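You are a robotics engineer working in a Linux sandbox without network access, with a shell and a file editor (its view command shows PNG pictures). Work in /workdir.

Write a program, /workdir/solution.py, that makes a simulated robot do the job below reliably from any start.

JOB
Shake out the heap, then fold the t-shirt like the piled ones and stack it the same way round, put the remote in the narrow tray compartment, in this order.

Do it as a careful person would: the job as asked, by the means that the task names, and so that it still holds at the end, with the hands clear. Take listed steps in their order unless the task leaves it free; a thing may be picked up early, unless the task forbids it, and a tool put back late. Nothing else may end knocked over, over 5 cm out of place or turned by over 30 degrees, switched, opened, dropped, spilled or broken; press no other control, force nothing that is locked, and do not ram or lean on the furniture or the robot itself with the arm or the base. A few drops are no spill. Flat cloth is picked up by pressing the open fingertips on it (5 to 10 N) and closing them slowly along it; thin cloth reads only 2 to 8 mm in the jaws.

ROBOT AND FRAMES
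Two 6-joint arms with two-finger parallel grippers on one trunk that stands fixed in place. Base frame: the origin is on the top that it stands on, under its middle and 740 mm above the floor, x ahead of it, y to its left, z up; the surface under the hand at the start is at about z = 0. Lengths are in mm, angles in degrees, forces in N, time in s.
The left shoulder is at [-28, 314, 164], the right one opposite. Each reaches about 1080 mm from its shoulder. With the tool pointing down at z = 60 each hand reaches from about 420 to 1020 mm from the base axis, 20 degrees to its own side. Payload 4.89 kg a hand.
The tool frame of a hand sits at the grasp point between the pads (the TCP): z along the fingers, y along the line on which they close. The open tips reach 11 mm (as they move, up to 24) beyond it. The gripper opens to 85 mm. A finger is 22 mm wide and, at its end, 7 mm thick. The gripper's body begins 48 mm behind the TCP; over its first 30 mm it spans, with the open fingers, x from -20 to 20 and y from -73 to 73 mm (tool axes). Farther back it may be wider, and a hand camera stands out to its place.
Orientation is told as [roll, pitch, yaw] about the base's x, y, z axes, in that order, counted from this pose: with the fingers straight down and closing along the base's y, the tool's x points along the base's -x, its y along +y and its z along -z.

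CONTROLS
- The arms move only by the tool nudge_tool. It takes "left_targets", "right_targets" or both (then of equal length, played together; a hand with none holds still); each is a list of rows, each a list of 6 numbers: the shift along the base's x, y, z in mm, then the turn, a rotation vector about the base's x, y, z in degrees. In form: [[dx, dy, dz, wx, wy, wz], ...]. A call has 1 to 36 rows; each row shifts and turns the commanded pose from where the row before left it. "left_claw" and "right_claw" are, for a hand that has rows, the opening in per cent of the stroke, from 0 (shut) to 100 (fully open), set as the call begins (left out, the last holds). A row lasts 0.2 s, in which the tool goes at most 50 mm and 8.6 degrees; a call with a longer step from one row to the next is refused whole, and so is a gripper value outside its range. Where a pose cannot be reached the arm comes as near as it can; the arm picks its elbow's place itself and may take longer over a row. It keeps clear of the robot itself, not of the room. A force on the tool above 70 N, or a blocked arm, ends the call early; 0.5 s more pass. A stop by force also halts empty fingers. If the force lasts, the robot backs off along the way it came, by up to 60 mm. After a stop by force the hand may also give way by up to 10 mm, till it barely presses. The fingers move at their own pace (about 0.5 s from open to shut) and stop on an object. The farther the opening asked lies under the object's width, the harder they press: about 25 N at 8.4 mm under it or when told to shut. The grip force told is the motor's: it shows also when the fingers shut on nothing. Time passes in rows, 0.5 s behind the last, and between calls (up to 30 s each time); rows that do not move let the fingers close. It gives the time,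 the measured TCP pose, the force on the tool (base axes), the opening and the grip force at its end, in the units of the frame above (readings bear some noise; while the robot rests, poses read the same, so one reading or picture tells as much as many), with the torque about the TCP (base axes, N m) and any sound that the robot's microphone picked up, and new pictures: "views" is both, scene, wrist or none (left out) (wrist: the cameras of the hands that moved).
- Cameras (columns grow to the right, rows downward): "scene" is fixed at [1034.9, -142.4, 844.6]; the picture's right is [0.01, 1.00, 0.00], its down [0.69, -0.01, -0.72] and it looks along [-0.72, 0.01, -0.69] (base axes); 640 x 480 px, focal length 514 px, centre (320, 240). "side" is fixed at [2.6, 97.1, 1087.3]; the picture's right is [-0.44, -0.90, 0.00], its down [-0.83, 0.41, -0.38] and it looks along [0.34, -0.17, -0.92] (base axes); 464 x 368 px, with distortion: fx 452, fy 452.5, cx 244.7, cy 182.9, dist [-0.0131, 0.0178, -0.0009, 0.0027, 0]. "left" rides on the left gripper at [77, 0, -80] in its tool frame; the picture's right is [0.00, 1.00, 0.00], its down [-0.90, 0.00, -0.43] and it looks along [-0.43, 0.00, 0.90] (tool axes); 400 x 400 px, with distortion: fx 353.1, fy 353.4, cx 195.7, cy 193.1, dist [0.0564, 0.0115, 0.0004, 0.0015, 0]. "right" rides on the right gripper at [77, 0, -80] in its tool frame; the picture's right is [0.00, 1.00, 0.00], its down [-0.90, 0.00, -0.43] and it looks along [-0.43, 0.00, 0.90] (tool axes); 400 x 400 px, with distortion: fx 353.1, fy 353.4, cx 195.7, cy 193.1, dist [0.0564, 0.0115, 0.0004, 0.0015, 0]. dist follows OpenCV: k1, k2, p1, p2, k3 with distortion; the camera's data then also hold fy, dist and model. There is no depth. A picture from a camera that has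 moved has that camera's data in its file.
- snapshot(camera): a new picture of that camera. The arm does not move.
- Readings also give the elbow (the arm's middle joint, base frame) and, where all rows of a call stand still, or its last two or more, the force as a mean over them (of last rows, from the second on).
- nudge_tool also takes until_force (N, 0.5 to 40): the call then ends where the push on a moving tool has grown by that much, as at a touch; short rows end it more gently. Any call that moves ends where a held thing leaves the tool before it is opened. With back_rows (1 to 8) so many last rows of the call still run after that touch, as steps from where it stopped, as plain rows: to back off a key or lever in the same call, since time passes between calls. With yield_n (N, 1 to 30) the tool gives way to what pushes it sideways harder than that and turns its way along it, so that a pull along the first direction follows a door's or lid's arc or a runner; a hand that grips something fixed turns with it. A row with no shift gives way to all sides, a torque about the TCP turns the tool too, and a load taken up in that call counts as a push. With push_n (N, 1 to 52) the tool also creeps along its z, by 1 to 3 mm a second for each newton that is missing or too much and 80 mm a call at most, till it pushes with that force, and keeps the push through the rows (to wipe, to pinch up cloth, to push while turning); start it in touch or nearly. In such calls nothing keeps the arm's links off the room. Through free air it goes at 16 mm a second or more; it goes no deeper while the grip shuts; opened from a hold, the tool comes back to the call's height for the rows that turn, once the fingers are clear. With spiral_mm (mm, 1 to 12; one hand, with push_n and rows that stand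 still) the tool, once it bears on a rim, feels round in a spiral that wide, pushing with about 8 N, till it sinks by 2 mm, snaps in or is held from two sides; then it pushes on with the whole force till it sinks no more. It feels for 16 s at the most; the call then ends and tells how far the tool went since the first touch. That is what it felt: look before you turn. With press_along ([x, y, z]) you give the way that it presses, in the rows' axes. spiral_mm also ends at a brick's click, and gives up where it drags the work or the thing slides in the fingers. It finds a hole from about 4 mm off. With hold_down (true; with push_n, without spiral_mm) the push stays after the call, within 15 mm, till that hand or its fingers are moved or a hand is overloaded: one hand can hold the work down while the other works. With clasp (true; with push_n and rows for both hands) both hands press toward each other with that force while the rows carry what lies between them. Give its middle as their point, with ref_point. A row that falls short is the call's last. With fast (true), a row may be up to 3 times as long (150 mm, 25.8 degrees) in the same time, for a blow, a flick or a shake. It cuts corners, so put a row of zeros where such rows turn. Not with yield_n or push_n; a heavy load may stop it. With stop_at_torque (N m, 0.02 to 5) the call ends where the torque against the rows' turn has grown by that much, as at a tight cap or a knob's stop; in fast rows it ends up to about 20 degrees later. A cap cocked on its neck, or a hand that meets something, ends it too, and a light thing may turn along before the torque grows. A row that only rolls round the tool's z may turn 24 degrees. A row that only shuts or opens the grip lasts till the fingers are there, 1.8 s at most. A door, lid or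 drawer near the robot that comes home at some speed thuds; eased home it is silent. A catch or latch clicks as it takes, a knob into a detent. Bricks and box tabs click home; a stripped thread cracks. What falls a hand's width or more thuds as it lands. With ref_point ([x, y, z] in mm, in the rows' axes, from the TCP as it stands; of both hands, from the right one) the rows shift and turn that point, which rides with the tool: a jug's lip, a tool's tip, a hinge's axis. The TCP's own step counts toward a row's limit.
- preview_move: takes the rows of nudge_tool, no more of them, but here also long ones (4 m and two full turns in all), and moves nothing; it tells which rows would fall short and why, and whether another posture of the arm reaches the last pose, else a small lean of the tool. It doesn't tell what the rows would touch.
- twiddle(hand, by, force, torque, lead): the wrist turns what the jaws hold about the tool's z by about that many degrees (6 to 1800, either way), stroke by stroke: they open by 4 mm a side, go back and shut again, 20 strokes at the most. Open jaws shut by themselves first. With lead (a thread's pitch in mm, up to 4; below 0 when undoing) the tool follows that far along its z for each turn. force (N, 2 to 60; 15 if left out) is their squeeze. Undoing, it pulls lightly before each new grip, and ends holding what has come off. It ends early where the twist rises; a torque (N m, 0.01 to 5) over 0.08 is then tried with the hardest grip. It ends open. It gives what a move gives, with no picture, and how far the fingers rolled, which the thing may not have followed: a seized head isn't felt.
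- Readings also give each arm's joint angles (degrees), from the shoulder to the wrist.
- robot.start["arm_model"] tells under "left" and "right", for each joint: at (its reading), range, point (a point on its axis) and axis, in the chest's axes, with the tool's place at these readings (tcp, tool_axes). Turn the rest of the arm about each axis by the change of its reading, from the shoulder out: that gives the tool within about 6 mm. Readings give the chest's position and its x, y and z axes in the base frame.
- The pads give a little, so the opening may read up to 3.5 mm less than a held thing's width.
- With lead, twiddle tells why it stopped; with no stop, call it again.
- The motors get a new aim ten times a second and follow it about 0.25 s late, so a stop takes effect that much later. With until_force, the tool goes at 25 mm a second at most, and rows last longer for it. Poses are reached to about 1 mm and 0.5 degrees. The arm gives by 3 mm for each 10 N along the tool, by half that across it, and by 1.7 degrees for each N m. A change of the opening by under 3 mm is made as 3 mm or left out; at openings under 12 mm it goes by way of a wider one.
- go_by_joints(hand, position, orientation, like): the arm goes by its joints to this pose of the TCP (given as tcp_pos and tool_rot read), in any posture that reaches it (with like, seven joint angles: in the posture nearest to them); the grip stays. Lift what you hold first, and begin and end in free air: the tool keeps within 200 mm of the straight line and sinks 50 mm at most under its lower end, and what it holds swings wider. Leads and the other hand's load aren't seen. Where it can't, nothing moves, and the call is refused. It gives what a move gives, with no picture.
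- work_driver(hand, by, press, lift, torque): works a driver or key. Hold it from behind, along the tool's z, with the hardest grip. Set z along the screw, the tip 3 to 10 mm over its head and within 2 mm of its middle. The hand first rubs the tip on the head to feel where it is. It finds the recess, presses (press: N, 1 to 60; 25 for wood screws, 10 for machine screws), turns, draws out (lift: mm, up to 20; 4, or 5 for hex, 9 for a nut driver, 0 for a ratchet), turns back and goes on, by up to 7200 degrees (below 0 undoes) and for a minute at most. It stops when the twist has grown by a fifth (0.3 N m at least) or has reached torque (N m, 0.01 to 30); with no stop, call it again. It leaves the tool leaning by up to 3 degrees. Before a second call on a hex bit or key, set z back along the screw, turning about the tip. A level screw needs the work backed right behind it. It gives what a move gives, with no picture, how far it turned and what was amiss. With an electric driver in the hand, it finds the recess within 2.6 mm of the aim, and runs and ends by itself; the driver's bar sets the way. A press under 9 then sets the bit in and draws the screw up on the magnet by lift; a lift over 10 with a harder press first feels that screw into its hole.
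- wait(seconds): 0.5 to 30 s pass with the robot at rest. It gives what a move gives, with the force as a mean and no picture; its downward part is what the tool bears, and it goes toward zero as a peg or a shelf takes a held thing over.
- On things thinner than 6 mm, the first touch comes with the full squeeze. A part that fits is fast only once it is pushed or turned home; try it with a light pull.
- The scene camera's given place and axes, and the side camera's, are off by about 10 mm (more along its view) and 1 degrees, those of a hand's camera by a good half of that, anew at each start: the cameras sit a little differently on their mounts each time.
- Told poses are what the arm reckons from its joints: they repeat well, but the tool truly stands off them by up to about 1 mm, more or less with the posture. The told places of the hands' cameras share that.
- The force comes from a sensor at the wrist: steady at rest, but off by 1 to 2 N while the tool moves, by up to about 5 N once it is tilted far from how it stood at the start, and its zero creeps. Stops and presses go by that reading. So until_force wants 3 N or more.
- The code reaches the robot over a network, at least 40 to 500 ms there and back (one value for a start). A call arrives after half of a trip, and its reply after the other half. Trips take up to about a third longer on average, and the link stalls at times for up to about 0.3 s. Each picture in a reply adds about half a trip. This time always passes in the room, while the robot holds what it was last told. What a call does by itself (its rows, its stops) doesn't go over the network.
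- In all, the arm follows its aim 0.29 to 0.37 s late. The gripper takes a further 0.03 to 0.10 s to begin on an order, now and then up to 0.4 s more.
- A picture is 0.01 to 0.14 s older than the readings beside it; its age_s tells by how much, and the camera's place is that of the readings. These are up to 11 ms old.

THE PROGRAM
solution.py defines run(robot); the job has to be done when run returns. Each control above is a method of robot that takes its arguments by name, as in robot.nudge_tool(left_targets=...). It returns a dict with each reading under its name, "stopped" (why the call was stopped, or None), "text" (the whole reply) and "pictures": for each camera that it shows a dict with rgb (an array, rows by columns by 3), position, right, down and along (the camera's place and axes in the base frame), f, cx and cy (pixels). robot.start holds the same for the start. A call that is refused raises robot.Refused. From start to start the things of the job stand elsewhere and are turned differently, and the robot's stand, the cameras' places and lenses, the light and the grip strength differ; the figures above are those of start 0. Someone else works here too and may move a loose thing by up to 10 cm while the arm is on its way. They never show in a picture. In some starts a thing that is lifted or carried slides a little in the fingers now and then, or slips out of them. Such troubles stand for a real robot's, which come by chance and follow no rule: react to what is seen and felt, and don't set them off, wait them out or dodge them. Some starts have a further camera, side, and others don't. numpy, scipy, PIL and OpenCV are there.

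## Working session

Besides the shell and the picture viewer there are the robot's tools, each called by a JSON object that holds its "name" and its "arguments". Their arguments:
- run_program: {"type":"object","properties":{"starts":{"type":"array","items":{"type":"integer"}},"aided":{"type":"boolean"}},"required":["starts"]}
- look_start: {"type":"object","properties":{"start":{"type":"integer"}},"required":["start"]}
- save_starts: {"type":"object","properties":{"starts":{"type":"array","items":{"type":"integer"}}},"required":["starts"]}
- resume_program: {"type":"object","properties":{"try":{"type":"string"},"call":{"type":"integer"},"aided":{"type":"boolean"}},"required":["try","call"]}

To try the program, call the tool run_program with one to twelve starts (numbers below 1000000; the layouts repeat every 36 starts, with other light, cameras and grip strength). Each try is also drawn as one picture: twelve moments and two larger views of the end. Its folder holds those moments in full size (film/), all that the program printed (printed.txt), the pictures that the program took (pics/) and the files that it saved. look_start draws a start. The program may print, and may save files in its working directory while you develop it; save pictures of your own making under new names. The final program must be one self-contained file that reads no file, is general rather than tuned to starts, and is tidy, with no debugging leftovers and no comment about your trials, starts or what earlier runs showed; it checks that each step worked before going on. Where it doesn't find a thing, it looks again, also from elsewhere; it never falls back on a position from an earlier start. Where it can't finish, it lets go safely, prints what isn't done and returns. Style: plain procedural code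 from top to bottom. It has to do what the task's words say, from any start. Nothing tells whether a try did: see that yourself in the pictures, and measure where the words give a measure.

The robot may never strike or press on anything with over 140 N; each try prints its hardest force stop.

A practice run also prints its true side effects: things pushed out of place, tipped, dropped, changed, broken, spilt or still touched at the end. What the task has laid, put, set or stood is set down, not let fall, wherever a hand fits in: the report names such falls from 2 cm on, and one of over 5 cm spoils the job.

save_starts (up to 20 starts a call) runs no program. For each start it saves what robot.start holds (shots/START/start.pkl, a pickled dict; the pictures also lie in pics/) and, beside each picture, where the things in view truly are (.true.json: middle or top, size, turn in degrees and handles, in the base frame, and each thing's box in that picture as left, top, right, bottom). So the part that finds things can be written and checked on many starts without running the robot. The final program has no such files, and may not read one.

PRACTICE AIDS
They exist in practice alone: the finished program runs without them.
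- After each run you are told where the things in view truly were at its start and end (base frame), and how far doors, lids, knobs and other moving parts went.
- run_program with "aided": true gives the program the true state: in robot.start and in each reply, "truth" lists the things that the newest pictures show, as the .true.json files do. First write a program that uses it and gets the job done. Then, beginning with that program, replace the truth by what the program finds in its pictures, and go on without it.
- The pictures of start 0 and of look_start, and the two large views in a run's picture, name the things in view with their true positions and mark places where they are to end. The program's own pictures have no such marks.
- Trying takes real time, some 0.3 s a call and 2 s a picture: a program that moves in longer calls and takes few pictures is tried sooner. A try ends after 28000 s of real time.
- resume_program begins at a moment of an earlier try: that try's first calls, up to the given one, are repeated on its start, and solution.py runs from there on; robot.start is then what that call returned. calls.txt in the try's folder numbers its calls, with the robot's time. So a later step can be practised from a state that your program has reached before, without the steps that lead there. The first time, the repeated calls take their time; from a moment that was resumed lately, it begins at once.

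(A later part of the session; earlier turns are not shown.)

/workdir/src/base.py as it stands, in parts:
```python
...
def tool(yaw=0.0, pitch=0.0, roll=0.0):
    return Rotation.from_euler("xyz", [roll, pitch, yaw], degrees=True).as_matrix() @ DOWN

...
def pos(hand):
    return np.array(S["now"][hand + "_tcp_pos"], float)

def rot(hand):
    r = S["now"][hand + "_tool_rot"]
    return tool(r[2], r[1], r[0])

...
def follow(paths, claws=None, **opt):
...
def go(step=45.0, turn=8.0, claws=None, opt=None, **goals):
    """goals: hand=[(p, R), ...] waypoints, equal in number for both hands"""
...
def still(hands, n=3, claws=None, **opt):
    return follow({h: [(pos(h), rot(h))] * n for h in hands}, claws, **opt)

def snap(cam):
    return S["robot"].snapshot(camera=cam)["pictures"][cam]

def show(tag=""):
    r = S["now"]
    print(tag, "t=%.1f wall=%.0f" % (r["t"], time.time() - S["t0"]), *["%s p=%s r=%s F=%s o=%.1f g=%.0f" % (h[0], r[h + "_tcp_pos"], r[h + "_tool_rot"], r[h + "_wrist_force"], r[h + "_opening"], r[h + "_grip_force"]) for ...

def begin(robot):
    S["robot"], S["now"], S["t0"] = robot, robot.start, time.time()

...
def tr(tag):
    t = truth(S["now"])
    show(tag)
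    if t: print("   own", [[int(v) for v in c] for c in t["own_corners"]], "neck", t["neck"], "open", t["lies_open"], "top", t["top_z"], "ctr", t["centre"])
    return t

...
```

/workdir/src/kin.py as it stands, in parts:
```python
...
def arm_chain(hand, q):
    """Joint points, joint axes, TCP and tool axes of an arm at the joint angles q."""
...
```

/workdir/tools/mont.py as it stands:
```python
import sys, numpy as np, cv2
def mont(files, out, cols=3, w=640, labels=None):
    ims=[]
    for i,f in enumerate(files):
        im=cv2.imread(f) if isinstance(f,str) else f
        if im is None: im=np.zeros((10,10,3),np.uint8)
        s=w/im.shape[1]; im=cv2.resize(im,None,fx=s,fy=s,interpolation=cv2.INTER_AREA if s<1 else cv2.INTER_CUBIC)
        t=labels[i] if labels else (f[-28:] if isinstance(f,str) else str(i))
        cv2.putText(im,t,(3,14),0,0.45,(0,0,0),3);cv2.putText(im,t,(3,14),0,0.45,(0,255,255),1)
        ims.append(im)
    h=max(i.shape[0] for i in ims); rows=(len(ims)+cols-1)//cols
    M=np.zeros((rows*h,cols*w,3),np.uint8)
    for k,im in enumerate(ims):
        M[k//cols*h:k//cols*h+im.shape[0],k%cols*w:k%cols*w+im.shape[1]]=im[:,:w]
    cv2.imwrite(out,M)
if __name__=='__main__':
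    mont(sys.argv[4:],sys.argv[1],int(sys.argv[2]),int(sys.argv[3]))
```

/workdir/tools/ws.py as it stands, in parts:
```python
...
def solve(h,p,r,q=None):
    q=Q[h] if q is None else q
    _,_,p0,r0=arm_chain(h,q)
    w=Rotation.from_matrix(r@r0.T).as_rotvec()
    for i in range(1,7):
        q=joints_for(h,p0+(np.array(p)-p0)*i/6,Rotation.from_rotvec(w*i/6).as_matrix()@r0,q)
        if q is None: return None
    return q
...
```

View /workdir/viz/a.png

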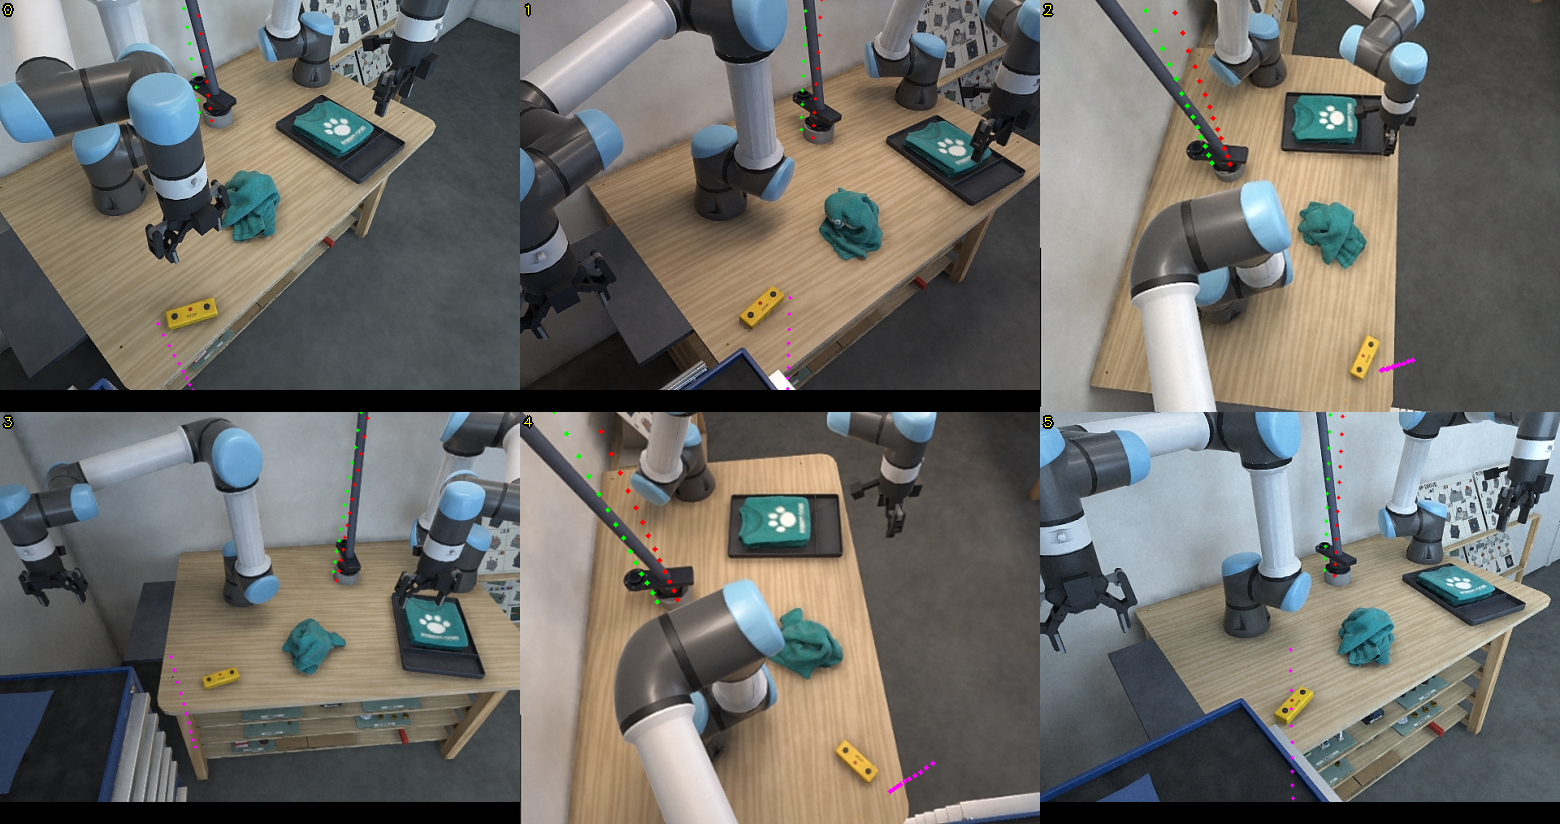

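```bash
cd /workdir; cat >> src/kin.py <<'E'

def arm_balls(hand, q, opening=40.0):
    """The arm as balls (x, y, z, radius); the first ten are its fixed foot and shoulder."""
    p, a, tcp, r = arm_chain(hand, q)
    side = p[1] - p[0]
    side /= np.linalg.norm(side)
    elbow = p[2] + 131 * side
    out = (p[5] - 100 * -r[:, 2] * -1 * -1)
    centre = tcp - 242 * r[:, 2]
    out = (centre - p[4]) / 100
    w = opening / 2
    limbs = [(p[0] - [0, 0, 110], p[0] + [0, 0, 10], 70, 5), (p[0], p[1] + 15 * side, 65, 5),
             (p[1], elbow, 50, 9), (elbow + 15 * side, p[2], 62, 4), (p[2], p[3], 45, 9),
             (p[3] - 10 * side, p[4], 45, 4), (p[4] - 10 * out, centre, 45, 4),
             (centre - 10 * r[:, 2], tcp - 95 * r[:, 2], 44, 5),
             (tcp + r @ [0, -w - 12, -55], tcp + r @ [0, w + 12, -55], 25, 4),
             (tcp + r @ [55, 0, -110], tcp + r @ [85, 0, -92], 26, 2),
             (tcp + r @ [0, -w - 4, -5], tcp + r @ [0, w + 4, -5], 12, 2)]
    return np.vstack([np.c_[np.linspace(s, e, n), np.full(n, radius)] for s, e, radius, n in limbs])

POLE = np.vstack([np.c_[np.linspace([0, 0, 80], [-130, 0, 1000], 24), np.full(24, 22)],
                  [[0, 0, 30, 52], [25, 0, 90, 35], [-60, 0, 80, 40]]])

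def gap(a, b):
    return (np.linalg.norm(a[:, None, :3] - b[None, :, :3], axis=2) - a[:, None, 3] - b[None, :, 3]).min()

def room_gaps(b):
    m = b[10:]
    cabinet = np.linalg.norm(np.maximum(0, np.c_[530 - m[:, 0], m[:, 1] + 590, m[:, 2] - 250]), axis=1) - m[:, 3]
    over = np.linalg.norm(np.maximum(0, np.c_[m[:, 0] - 555, m[:, 2]]), axis=1) - m[:, 3]
    return {"wall": (m[:, 0] - m[:, 3]).min() + 250, "pole": gap(m, POLE), "cabinet": cabinet.min(),
            "table": over[:-2].min() + 15, "self": gap(b[:19], b[36:])}
E
python3 - <<'E'
s=open('/workdir/src/kin.py').read()
s=s.replace("    out = (p[5] - 100 * -r[:, 2] * -1 * -1)\n","")
open('/workdir/src/kin.py','w').write(s)
E
cat > tools/ws2.py <<'E'
exec(open('tools/ws.py').read().split("if __name__")[0])
def chk(h,p,r):
    q=solve(h,p,r)
    if q is None: return None
    return room_gaps(arm_balls(h,q))
if __name__=='__main__':
    print(chk('right',[258.8,-205.1,118.4],tool()), chk('left',[440,-187,474],tool(-90)))
    for h,zs,pits in(('right',(20,150,300,450),(0,30)),('left',(20,300,450),(0,))):
      for z in zs:
       for pit in pits:
        print(h,'z',z,'pitch',pit)
        ys=range(-550,151,50)
        print('     ',*['%5d'%y for y in ys])
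        for x in range(100,701,50):
            row=[]
            for y in ys:
                g=chk(h,[x,y,z],tool(0,pit))
                if g is None: row.append('    -'); continue
                k=min(g,key=g.get)
                row.append('    .' if g[k]>25 else '%4d%s'%(g[k],k[0]))
            if set(row)!={'    .'}: print('%5d'%x,*row)
E
python3 tools/ws2.py
```

```text
{'wall': np.float64(22.273405647614624), 'pole': np.float64(214.6665599784256), 'cabinet': np.float64(358.5819797908328), 'table': np.float64(129.1), 'self': np.float64(95.33934524854791)} None
right z 20 pitch 0
       -550  -500  -450  -400  -350  -300  -250  -200  -150  -100   -50     0    50   100   150
  100     -     -     -     -     -     -     -     -     .     .   -5p  -36p   -5p   22p     .
  150     -     -     -     -     -     -     -   21s     .     .    6p  -15p    6p     .     .
  200     -     -     -     -     -     -     -     .     .     .     .     .     .     .     .
  250     -     -     -     -     -     -     .     .     .     .     .     .     .     .     .
  300     .     .     .   24s     .     .     .     .     .     .     .     .     .     .     .
  500    6c     .     .     .     .     .     .     .     .     .     .     .     .     .     .
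  550  -16c     .     .     .     .     .     .     .     .     .     .     .     .     .     .
  600  -16c     .     .     .     .     .     .     .     .     .     .     .     .     .     .
  650  -29c  -21c   -4c     .     .     .     .     .     .     .     .     .     .     .     .
  700  -32c  -32c   -9c     .     .     .     .     .     .     .     .     .     .     .     .
right z 20 pitch 30
       -550  -500  -450  -400  -350  -300  -250  -200  -150  -100   -50     0    50   100   150
  100     -     -     -     -     -     -  -38s   21s     .     .     .    9p     .     .     .
  150     .     -     -     -  -47s  -31s    0s     .     .     .     .     .     .     .     .
  200     .     .   19s    3s    4s   17s     .     .     .     .     .     .     .     .     .
  350   23c     .     .     .     .     .     .     .     .     .     .     .     .     .     .
  400   -3c     .     .     .     .     .     .     .     .     .     .     .     .     .     .
  450   -4c     .     .     .     .     .     .     .     .     .     .     .     .     .     .
  500  -16c    1c    9c     .     .     .     .     .     .     .     .     .     .     .     .
  550  -18c  -17c   -2c     .     .     .     .     .     .     .     .     .     .     .     .
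  600  -18c  -17c   -4c     .     .     .     .     .     .     .     .     .     .     .     .
  650  -17c  -17c   -5c     .     .     .     .     .     .     .     .     .     .     .     -
  700  -17c  -16c   -6c     .     .     .     .     .     .     .     .     .     .     -     -
right z 150 pitch 0
       -550  -500  -450  -400  -350  -300  -250  -200  -150  -100   -50     0    50   100   150
  100  -60s     -     -     -     -     - -159w  -81w  -15w     .   14p  -10p   14p     .     .
  150  -21s     -     -     -     - -152w -135w  -75w  -13w     .     .     .     .     .     .
  200   23s  -17s  -52p  -70p  -87w -114w  -91w  -45w    6w     .     .     .     .     .     .
  250     .    9p  -36p  -25w  -65w  -56w  -34w    0w     .     .     .     .     .     .     .
  300     .     .     .    5w   -6w    9w     .     .     .     .     .     .     .     .     .
  500    6c     .     .     .     .     .     .     .     .     .     .     .     .     .     .
  550  -16c     .     .     .     .     .     .     .     .     .     .     .     .     .     .
  600  -16c     .     .     .     .     .     .     .     .     .     .     .     .     .     .
  650  -16c     .     .     .     .     .     .     .     .     .     .     .     .     .     .
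  700  -16c     .     .     .     .     .     .     .     .     .     .     .     .     .     .
right z 150 pitch 30
       -550  -500  -450  -400  -350  -300  -250  -200  -150  -100   -50     0    50   100   150
  100   24s  -21p  -51s  -57s  -77w  -78w  -56w  -19w   23w     .     .     .     .     .     .
  150     .   19s   -7s  -22s  -31w  -17w    0w     .     .     .     .     .     .     .     .
  450    1c     .     .     .     .     .     .     .     .     .     .     .     .     .     .
  500  -16c     .     .     .     .     .     .     .     .     .     .     .     .     .     .
  550  -16c     .     .     .     .     .     .     .     .     .     .     .     .     .     .
  600  -16c     .     .     .     .     .     .     .     .     .     .     .     .     .     .
  650  -16c     .     .     .     .     .     .     .     .     .     .     .     .     -     -
  700  -16c     .     .     .     .     .     .     .     .     .     .     .     -     -     -
right z 300 pitch 0
       -550  -500  -450  -400  -350  -300  -250  -200  -150  -100   -50     0    50   100   150
  100     .     -     -     -     -     - -136w  -79w  -27w   13w     .   12p     .     .     .
  150     .     -     -     -     - -123w -118w  -78w  -31w   10w     .     .     .     .     .
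  200     .   14p  -23p  -50p  -62w  -93w  -86w  -58w  -18w   19w     .     .     .     .     .
  250     .   20p  -15p  -11w  -53w  -53w  -46w  -25w    6w     .     .     .     .     .     .
  300     .     .     .    0w  -16w   -8w   -1w   14w     .     .     .     .     .     .     .
  700     .     .     .     .     .     .     .     .     .     .     .     .     .     .     -
right z 300 pitch 30
       -550  -500  -450  -400  -350  -300  -250  -200  -150  -100   -50     0    50   100   150
  100     .   -2p  -18p  -31p  -55w  -63w  -57w  -34w   -1w     .     .     .     .     .     .
  150     .     .    7p   -2w  -27w  -21w  -14w    2w     .     .     .     .     .     .     .
  200     .     .     .   24w   15w     .     .     .     .     .     .     .     .     .     .
  550     .     .     .     .     .     .     .     .     .     .     .     .     .     .     -
  600     .     .     .     .     .     .     .     .     .     .     .     .     .     -     -
  650     .     .     .     .     .     .     .     .     .     .     .     -     -     -     -
  700     .     .     .     .     .     .     .     .     .     -     -     -     -     -     -
right z 450 pitch 0
       -550  -500  -450  -400  -350  -300  -250  -200  -150  -100   -50     0    50   100   150
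  100     .     -     -     -     -     -  -92w  -48w   -7w     .     .     .     .     .     .
  150     .     -     -     -     -  -73w  -74w  -44w   -8w     .     .     .     .     .     .
  200     .     .     .    3p  -19w  -45w  -44w  -25w    4w     .     .     .     .     .     .
  250     .     .     .     .  -10w  -11w   -9w    3w     .     .     .     .     .     .     .
  300     .     .     .     .   20w     .     .     .     .     .     .     .     .     .     .
  550     .     .     .     .     .     .     .     .     .     .     .     .     .     .     -
  600     .     .     .     .     .     .     .     .     .     .     .     .     .     -     -
  650     .     .     .     .     .     .     .     .     .     .     .     .     -     -     -
  700     .     .     .     .     .     .     .     .     .     .     -     -     -     -     -
right z 450 pitch 30
       -550  -500  -450  -400  -350  -300  -250  -200  -150  -100   -50     0    50   100   150
  100     .     .     .    4p  -10w  -16w  -14w   -1w   22w     .     .     .     .     .     .
  150     .     .     .     .   15w   20w   22w     .     .     .     .     .     .     .     .
  400     .     .     .     .     .     .     .     .     .     .     .     .     .     .     -
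  450     .     .     .     .     .     .     .     .     .     .     .     .     .     -     -
  500     .     .     .     .     .     .     .     .     .     .     .     .     -     -     -
  550     .     .     .     .     .     .     .     .     .     .     -     -     -     -     -
  600     .     .     .     .     .     .     .     .     -     -     -     -     -     -     -
  650     -     -     -     -     -     -     -     -     -     -     -     -     -     -     -
  700     -     -     -     -     -     -     -     -     -     -     -     -     -     -     -
left z 20 pitch 0
       -550  -500  -450  -400  -350  -300  -250  -200  -150  -100   -50     0    50   100   150
  100     -     -  -52p  -26p    1p     .     .     .     .   22p   -5p  -36p   -5p     .     .
  150     -     -  -33p  -16p    6p     .     .     .     .     .    6p  -15p    6p     .     .
  200     -     -  -13p    0p   17p     .     .     .     .     .     .     .     .     .     .
  250     -     -    8p   18p     .     .     .     .     .     .     .     .     .     .     .
  300     -     -     .     .     .     .     .     .     .     .     .     .     .     .     .
  350     -     -     .     .     .     .     .     .     .     .     .     .     .     .     .
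  400     -     -     -     .     .     .     .     .     .     .     .     .     .     .     .
  450     -     -     -     .     .     .     .     .     .     .     .     .     .     .     .
  500     -     -     -     -     .     .     .     .     .     .     .     .     .     .     .
  550     -     -     -     -     .     .     .     .     .     .     .     .     .     .     .
  600     -     -     -     -     -     .     .     .     .     .     .     .     .     .     .
  650     -     -     -     -     -     -     .     .     .     .     .     .     .     .     .
  700     -     -     -     -     -     -     -     .     .     .     .     .     .     .     .
left z 300 pitch 0
       -550  -500  -450  -400  -350  -300  -250  -200  -150  -100   -50     0    50   100   150
  100     -     -     -  -14p     .     .     .     .     .     .     .   12p     .   13w  -27w
  150     -     -     -  -12p     .     .     .     .     .     .     .     .     .   10w  -31w
  200     -     -     -    0p     .     .     .     .     .     .     .     .     .   20w  -18w
  250     -     -     -     -     .     .     .     .     .     .     .     .     .     .    6w
  300     -     -     -     -     .     .     .     .     .     .     .     .     .     .     .
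  350     -     -     -     -     .     .     .     .     .     .     .     .     .     .     .
  400     -     -     -     -     -     .     .     .     .     .     .     .     .     .     .
  450     -     -     -     -     -     .     .     .     .     .     .     .     .     .     .
  500     -     -     -     -     -     -     .     .     .     .     .     .     .     .     .
  550     -     -     -     -     -     -     .     .     .     .     .     .     .     .     .
  600     -     -     -     -     -     -     -     .     .     .     .     .     .     .     .
  650     -     -     -     -     -     -     -     -     .     .     .     .     .     .     .
  700     -     -     -     -     -     -     -     -     -     .     .     .     .     .     .
left z 450 pitch 0
       -550  -500  -450  -400  -350  -300  -250  -200  -150  -100   -50     0    50   100   150
  100     -     -     -     -     -     .     .     .     .     .     .     .     .     .   -6w
  150     -     -     -     -     -     .     .     .     .     .     .     .     .     .   -8w
  200     -     -     -     -     -     .     .     .     .     .     .     .     .     .    4w
  250     -     -     -     -     -     -     .     .     .     .     .     .     .     .     .
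  300     -     -     -     -     -     -     .     .     .     .     .     .     .     .     .
  350     -     -     -     -     -     -     .     .     .     .     .     .     .     .     .
  400     -     -     -     -     -     -     -     .     .     .     .     .     .     .     .
  450     -     -     -     -     -     -     -     .     .     .     .     .     .     .     .
  500     -     -     -     -     -     -     -     -     .     .     .     .     .     .     .
  550     -     -     -     -     -     -     -     -     -     .     .     .     .     .     .
  600     -     -     -     -     -     -     -     -     -     -     .     .     .     .     .
  650     -     -     -     -     -     -     -     -     -     -     -     .     .     .     .
  700     -     -     -     -     -     -     -     -     -     -     -     -     -     .     .
```

```bash
cd /workdir; sed -i 's/.min() + 250, "pole"/.min() + 222, "pole"/' src/kin.py; cat > src/e3.py <<'E'

def run(robot):
    begin(robot)
    print([k for k in robot.start])
    t = tr("begin")
    go(left=([280, 20, 260], tool(-90)), opt=dict(views="scene")); t = tr("trail")
    tip = np.array(t["own_corners"][2]); c = np.array(t["centre"])
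    d = (c - tip)[:2]; d /= np.linalg.norm(d)
    yaw = np.degrees(np.arctan2(d[1], d[0])); print("yaw", yaw)
    p = tip[:2] + 15 * d
    go(claws={"right": 40}, right=[([p[0], p[1], 120], tool(yaw)), ([p[0], p[1], 30], None)], opt=dict(views="wrist"))
    follow({"right": [(pos("right") - [0, 0, 4 * i], rot("right")) for i in range(1, 5)]}, until_force=6); show("touch")
    still(["right"], 2, claws={"right": 0}, views="wrist"); show("shut")
    go(left=[(None, None), ([450, 50, 430], tool(-90))], right=[([p[0], p[1] - 30, 150], None), ([450, -370, 430], tool(90))], opt=dict(views="scene")); tr("up")
    follow({h: [(pos(h) + [0, s * 5 * i, 0], rot(h)) for i in range(1, 7)] for h, s in (("left", 1), ("right", -1))}, until_force=3, views="scene"); tr("taut")
    yl, yr = pos("left")[1] - 5, pos("right")[1] + 5
    go(left=[([600, yl, 400], None), ([600, yl, 80], tool(-90, 0))], right=[([600, yr, 400], None), ([600, yr, 80], None)], opt=dict(views="scene")); tr("over")
    R = lambda y: Rotation.from_euler("y", 45, degrees=True).as_matrix() @ tool(y)
    go(left=([230, yl, 50], R(-90)), right=([230, yr, 50], R(90)), opt=dict(views="scene")); tr("dragged")
    still(["left", "right"], 2, claws={"left": 30, "right": 30})
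    go(left=[([300, yl, 150], None), ([420, 300, 350], tool(0, 25))], right=[([300, yr, 150], None), ([380, -170, 560], tool(0, 25))], opt=dict(views="both")); tr("end")
    snap("side")
E
cat src/base.py src/e3.py > solution.py
```

```text
(no output)
```

{"name": "resume_program", "arguments": {"try": "004_start0", "call": 10, "aided": true}}

```text
start 0: the program ran to its end; ended at 55 s after 11 calls; force stops 0; side effects: none; picture: runs/005_start0/film.png
truly, at the start (base frame, mm): teal t-shirt middle [351.0, -204.0, 32.0], its own corners (two of the hem, then the upper outer ends) [[436.0, -189.0, 2.0], [359.0, -208.0, 1.0], [303.0, -106.0, 1.0], [408.0, -278.0, 1.0]], the middle of its top edge [261.0, -177.0, 2.0], 20% lying open; remote middle [447.0, -530.0, 13.0], turned 69.0 degrees; narrow tray compartment top [474.0, 258.0, 4.0], turned 87.0 degrees; folded t-shirt middle [305.0, 270.0, 35.0], turned 88.0 degrees; show tray middle [339.0, 265.0, 12.0], turned 87.0 degrees; folded t-shirt middle [298.0, 271.0, 14.0], turned 86.0 degrees
truly, at the end (base frame, mm): teal t-shirt middle [372.0, -369.0, 12.0], its own corners (two of the hem, then the upper outer ends) [[552.0, -414.0, 2.0], [383.0, -440.0, 5.0], [196.0, -389.0, 19.0], [582.0, -289.0, -16.0]], the middle of its top edge [399.0, -455.0, 12.0], 33% lying open; remote middle [447.0, -530.0, 13.0], turned 69.0 degrees; narrow tray compartment top [474.0, 258.0, 4.0], turned 87.0 degrees; folded t-shirt middle [305.0, 270.0, 35.0], turned 88.0 degrees; show tray middle [339.0, 265.0, 12.0], turned 87.0 degrees; folded t-shirt middle [298.0, 271.0, 14.0], turned 86.0 degrees
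2], [472, -209, 1], [282, 35, 243]] neck [331.0, -34.0, 19.0] open 0.31 top 252.0 ctr [367.0, -122.0, 61.0]
yaw 140.35582504285517
stopped: stopped in row 3 (right hand): the force on the tool changed by as much as was asked; the commanded pose now lies on the row's line, as far along as the tool got
touch | t=37.0 wall=35 | l p=[280.2, 20.5, 259.8] r=[0.2, 0.0, -90.1] F=[0.1, -0.3, -0.9] o=4.4 g=2 | r p=[460.8, -199.3, 26.9] r=[0.1, 0.1, 140.6] F=[-0.5, 0.3, 2.6] o=40.5 g=1
shut | t=39.3 wall=52 | l p=[280.2, 20.5, 259.8] r=[0.2, 0.0, -90.1] F=[-0.1, -0.4, -1.2] o=4.4 g=2 | r p=[461.2, -199.2, 28.3] r=[-0.1, 0.2, 140.6] F=[-0.2, -0.3, 5.2] o=4.4 g=25
up | t=42.1 wall=80 | l p=[450.4, 49.4, 429.9] r=[0.1, -0.1, -90.1] F=[-0.1, -1.8, -0.8] o=4.4 g=3 | r p=[449.0, -369.6, 427.2] r=[-0.1, -0.4, 90.0] F=[0.4, 1.5, -0.9] o=4.0 g=25
   own [[454, -124, 133], [446, -405, 197], [450, -384, 406], [452, 63, 413]] neck [462.0, -170.0, 294.0] open 0.15 top 421.0 ctr [450.0, -214.0, 331.0]
stopped: stopped in row 4 (left hand): the force on the tool changed by as much as was asked; the commanded pose now lies on the row's line, as far along as the tool got
taut | t=43.6 wall=91 | l p=[450.7, 59.9, 429.1] r=[0.1, -0.2, -90.0] F=[-0.1, 0.2, -0.3] o=0.0 g=21 | r p=[449.0, -380.3, 427.1] r=[-0.1, -0.5, 90.1] F=[0.1, -0.6, -0.9] o=4.0 g=24
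   own [[436, -572, 106], [462, -499, 243], [450, -395, 406], [490, -504, 39]] neck [513.0, -486.0, 238.0] open 0.13 top 416.0 ctr [457.0, -441.0, 245.0]
over | t=46.8 wall=116 | l p=[599.3, 54.9, 80.7] r=[-0.3, -0.1, -90.1] F=[-0.2, -0.1, -0.3] o=0.0 g=20 | r p=[600.8, -375.4, 80.6] r=[-0.1, 0.0, 90.1] F=[-0.6, 0.2, -0.4] o=4.0 g=24
   own [[611, -391, -309], [593, -419, -148], [602, -390, 59], [565, -298, -337]] neck [677.0, -382.0, -156.0] open 0.1 top 70.0 ctr [599.0, -362.0, -122.0]
dragged | t=49.4 wall=141 | l p=[230.1, 55.2, 49.6] r=[-44.8, 0.2, -90.1] F=[0.7, -1.4, -1.1] o=0.0 g=20 | r p=[229.5, -375.1, 50.3] r=[45.2, -0.2, 89.7] F=[-0.5, -1.9, -2.6] o=4.0 g=25
   own [[552, -414, 2], [383, -440, 5], [215, -390, 35], [583, -289, -13]] neck [399.0, -455.0, 13.0] open 0.32 top 44.0 ctr [372.0, -369.0, 14.0]
end | t=54.5 wall=160 | l p=[420.1, 299.9, 351.0] r=[0.0, 25.0, 0.3] F=[-0.5, -1.4, -0.6] o=30.0 g=0 | r p=[380.2, -170.1, 559.9] r=[-0.4, 24.9, -0.3] F=[-0.7, -0.8, -1.2] o=30.0 g=0
   own [[552, -414, 2], [383, -440, 5], [196, -389, 19], [582, -289, -16]] neck [399.0, -455.0, 12.0] open 0.33 top 42.0 ctr [372.0, -369.0, 12.0]
```

```bash
cd /workdir; ls runs; cat runs/005*/printed.txt | cut -c1-260
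```

```text
003_start0
004_start0
004_start1
004_start3
004_start4
005_start0
['stopped', 'text', 't', 'left_tcp_pos', 'left_tool_rot', 'left_wrist_force', 'left_torque', 'left_opening', 'left_grip_force', 'left_joint angles', 'left_elbow', 'left hand out of reach, approached as far as the arm can', 'right_tcp_pos', 'right_tool_rot', 'r
begin | t=30.5 wall=0 | l p=[439.8, -188.8, 475.0] r=[0.4, -0.4, -90.1] F=[0.0, 0.3, -1.6] o=4.4 g=3 | r p=[429.8, -449.8, 300.3] r=[0.0, -0.1, 89.8] F=[-0.1, -0.1, -0.5] o=69.9 g=0
   own [[439, -205, 123], [429, -191, 2], [474, -209, 1], [441, -175, 458]] neck [449.0, -145.0, 234.0] open 0.14 top 466.0 ctr [447.0, -215.0, 197.0]
trail | t=33.1 wall=14 | l p=[280.2, 20.6, 260.0] r=[0.2, -0.1, -90.1] F=[-0.3, 0.2, -1.0] o=4.4 g=3 | r p=[429.8, -449.7, 300.3] r=[0.0, -0.1, 89.8] F=[0.1, 0.0, -0.1] o=69.9 g=0
   own [[370, -118, 11], [425, -187, 2], [472, -209, 1], [282, 35, 243]] neck [331.0, -34.0, 19.0] open 0.31 top 252.0 ctr [367.0, -122.0, 61.0]
yaw 140.35582504285517
stopped: stopped in row 3 (right hand): the force on the tool changed by as much as was asked; the commanded pose now lies on the row's line, as far along as the tool got
touch | t=37.0 wall=35 | l p=[280.2, 20.5, 259.8] r=[0.2, 0.0, -90.1] F=[0.1, -0.3, -0.9] o=4.4 g=2 | r p=[460.8, -199.3, 26.9] r=[0.1, 0.1, 140.6] F=[-0.5, 0.3, 2.6] o=40.5 g=1
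shut | t=39.3 wall=52 | l p=[280.2, 20.5, 259.8] r=[0.2, 0.0, -90.1] F=[-0.1, -0.4, -1.2] o=4.4 g=2 | r p=[461.2, -199.2, 28.3] r=[-0.1, 0.2, 140.6] F=[-0.2, -0.3, 5.2] o=4.4 g=25
up | t=42.1 wall=80 | l p=[450.4, 49.4, 429.9] r=[0.1, -0.1, -90.1] F=[-0.1, -1.8, -0.8] o=4.4 g=3 | r p=[449.0, -369.6, 427.2] r=[-0.1, -0.4, 90.0] F=[0.4, 1.5, -0.9] o=4.0 g=25
   own [[454, -124, 133], [446, -405, 197], [450, -384, 406], [452, 63, 413]] neck [462.0, -170.0, 294.0] open 0.15 top 421.0 ctr [450.0, -214.0, 331.0]
stopped: stopped in row 4 (left hand): the force on the tool changed by as much as was asked; the commanded pose now lies on the row's line, as far along as the tool got
taut | t=43.6 wall=91 | l p=[450.7, 59.9, 429.1] r=[0.1, -0.2, -90.0] F=[-0.1, 0.2, -0.3] o=0.0 g=21 | r p=[449.0, -380.3, 427.1] r=[-0.1, -0.5, 90.1] F=[0.1, -0.6, -0.9] o=4.0 g=24
   own [[436, -572, 106], [462, -499, 243], [450, -395, 406], [490, -504, 39]] neck [513.0, -486.0, 238.0] open 0.13 top 416.0 ctr [457.0, -441.0, 245.0]
over | t=46.8 wall=116 | l p=[599.3, 54.9, 80.7] r=[-0.3, -0.1, -90.1] F=[-0.2, -0.1, -0.3] o=0.0 g=20 | r p=[600.8, -375.4, 80.6] r=[-0.1, 0.0, 90.1] F=[-0.6, 0.2, -0.4] o=4.0 g=24
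   own [[611, -391, -309], [593, -419, -148], [602, -390, 59], [565, -298, -337]] neck [677.0, -382.0, -156.0] open 0.1 top 70.0 ctr [599.0, -362.0, -122.0]
dragged | t=49.4 wall=141 | l p=[230.1, 55.2, 49.6] r=[-44.8, 0.2, -90.1] F=[0.7, -1.4, -1.1] o=0.0 g=20 | r p=[229.5, -375.1, 50.3] r=[45.2, -0.2, 89.7] F=[-0.5, -1.9, -2.6] o=4.0 g=25
   own [[552, -414, 2], [383, -440, 5], [215, -390, 35], [583, -289, -13]] neck [399.0, -455.0, 13.0] open 0.32 top 44.0 ctr [372.0, -369.0, 14.0]
end | t=54.5 wall=160 | l p=[420.1, 299.9, 351.0] r=[0.0, 25.0, 0.3] F=[-0.5, -1.4, -0.6] o=30.0 g=0 | r p=[380.2, -170.1, 559.9] r=[-0.4, 24.9, -0.3] F=[-0.7, -0.8, -1.2] o=30.0 g=0
   own [[552, -414, 2], [383, -440, 5], [196, -389, 19], [582, -289, -16]] neck [399.0, -455.0, 12.0] open 0.33 top 42.0 ctr [372.0, -369.0, 12.0]
```

```bash
cd /workdir; ls runs/005_start0/pics/*.png | xargs -n1 basename | tr '\n' ' '; cd runs/005_start0/pics; python3 ../../../tools/mont.py ../../../viz/a.png 3 560 $(ls *.png | grep -v 000_ | sed -n '1,5p;7,12p')
```

```text
015_scene.png 016_scene.png 017_right.png 019_right.png 021_scene.png 022_scene.png 023_scene.png 024_scene.png 026_left.png 026_right.png 026_scene.png 027_side.png 
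```

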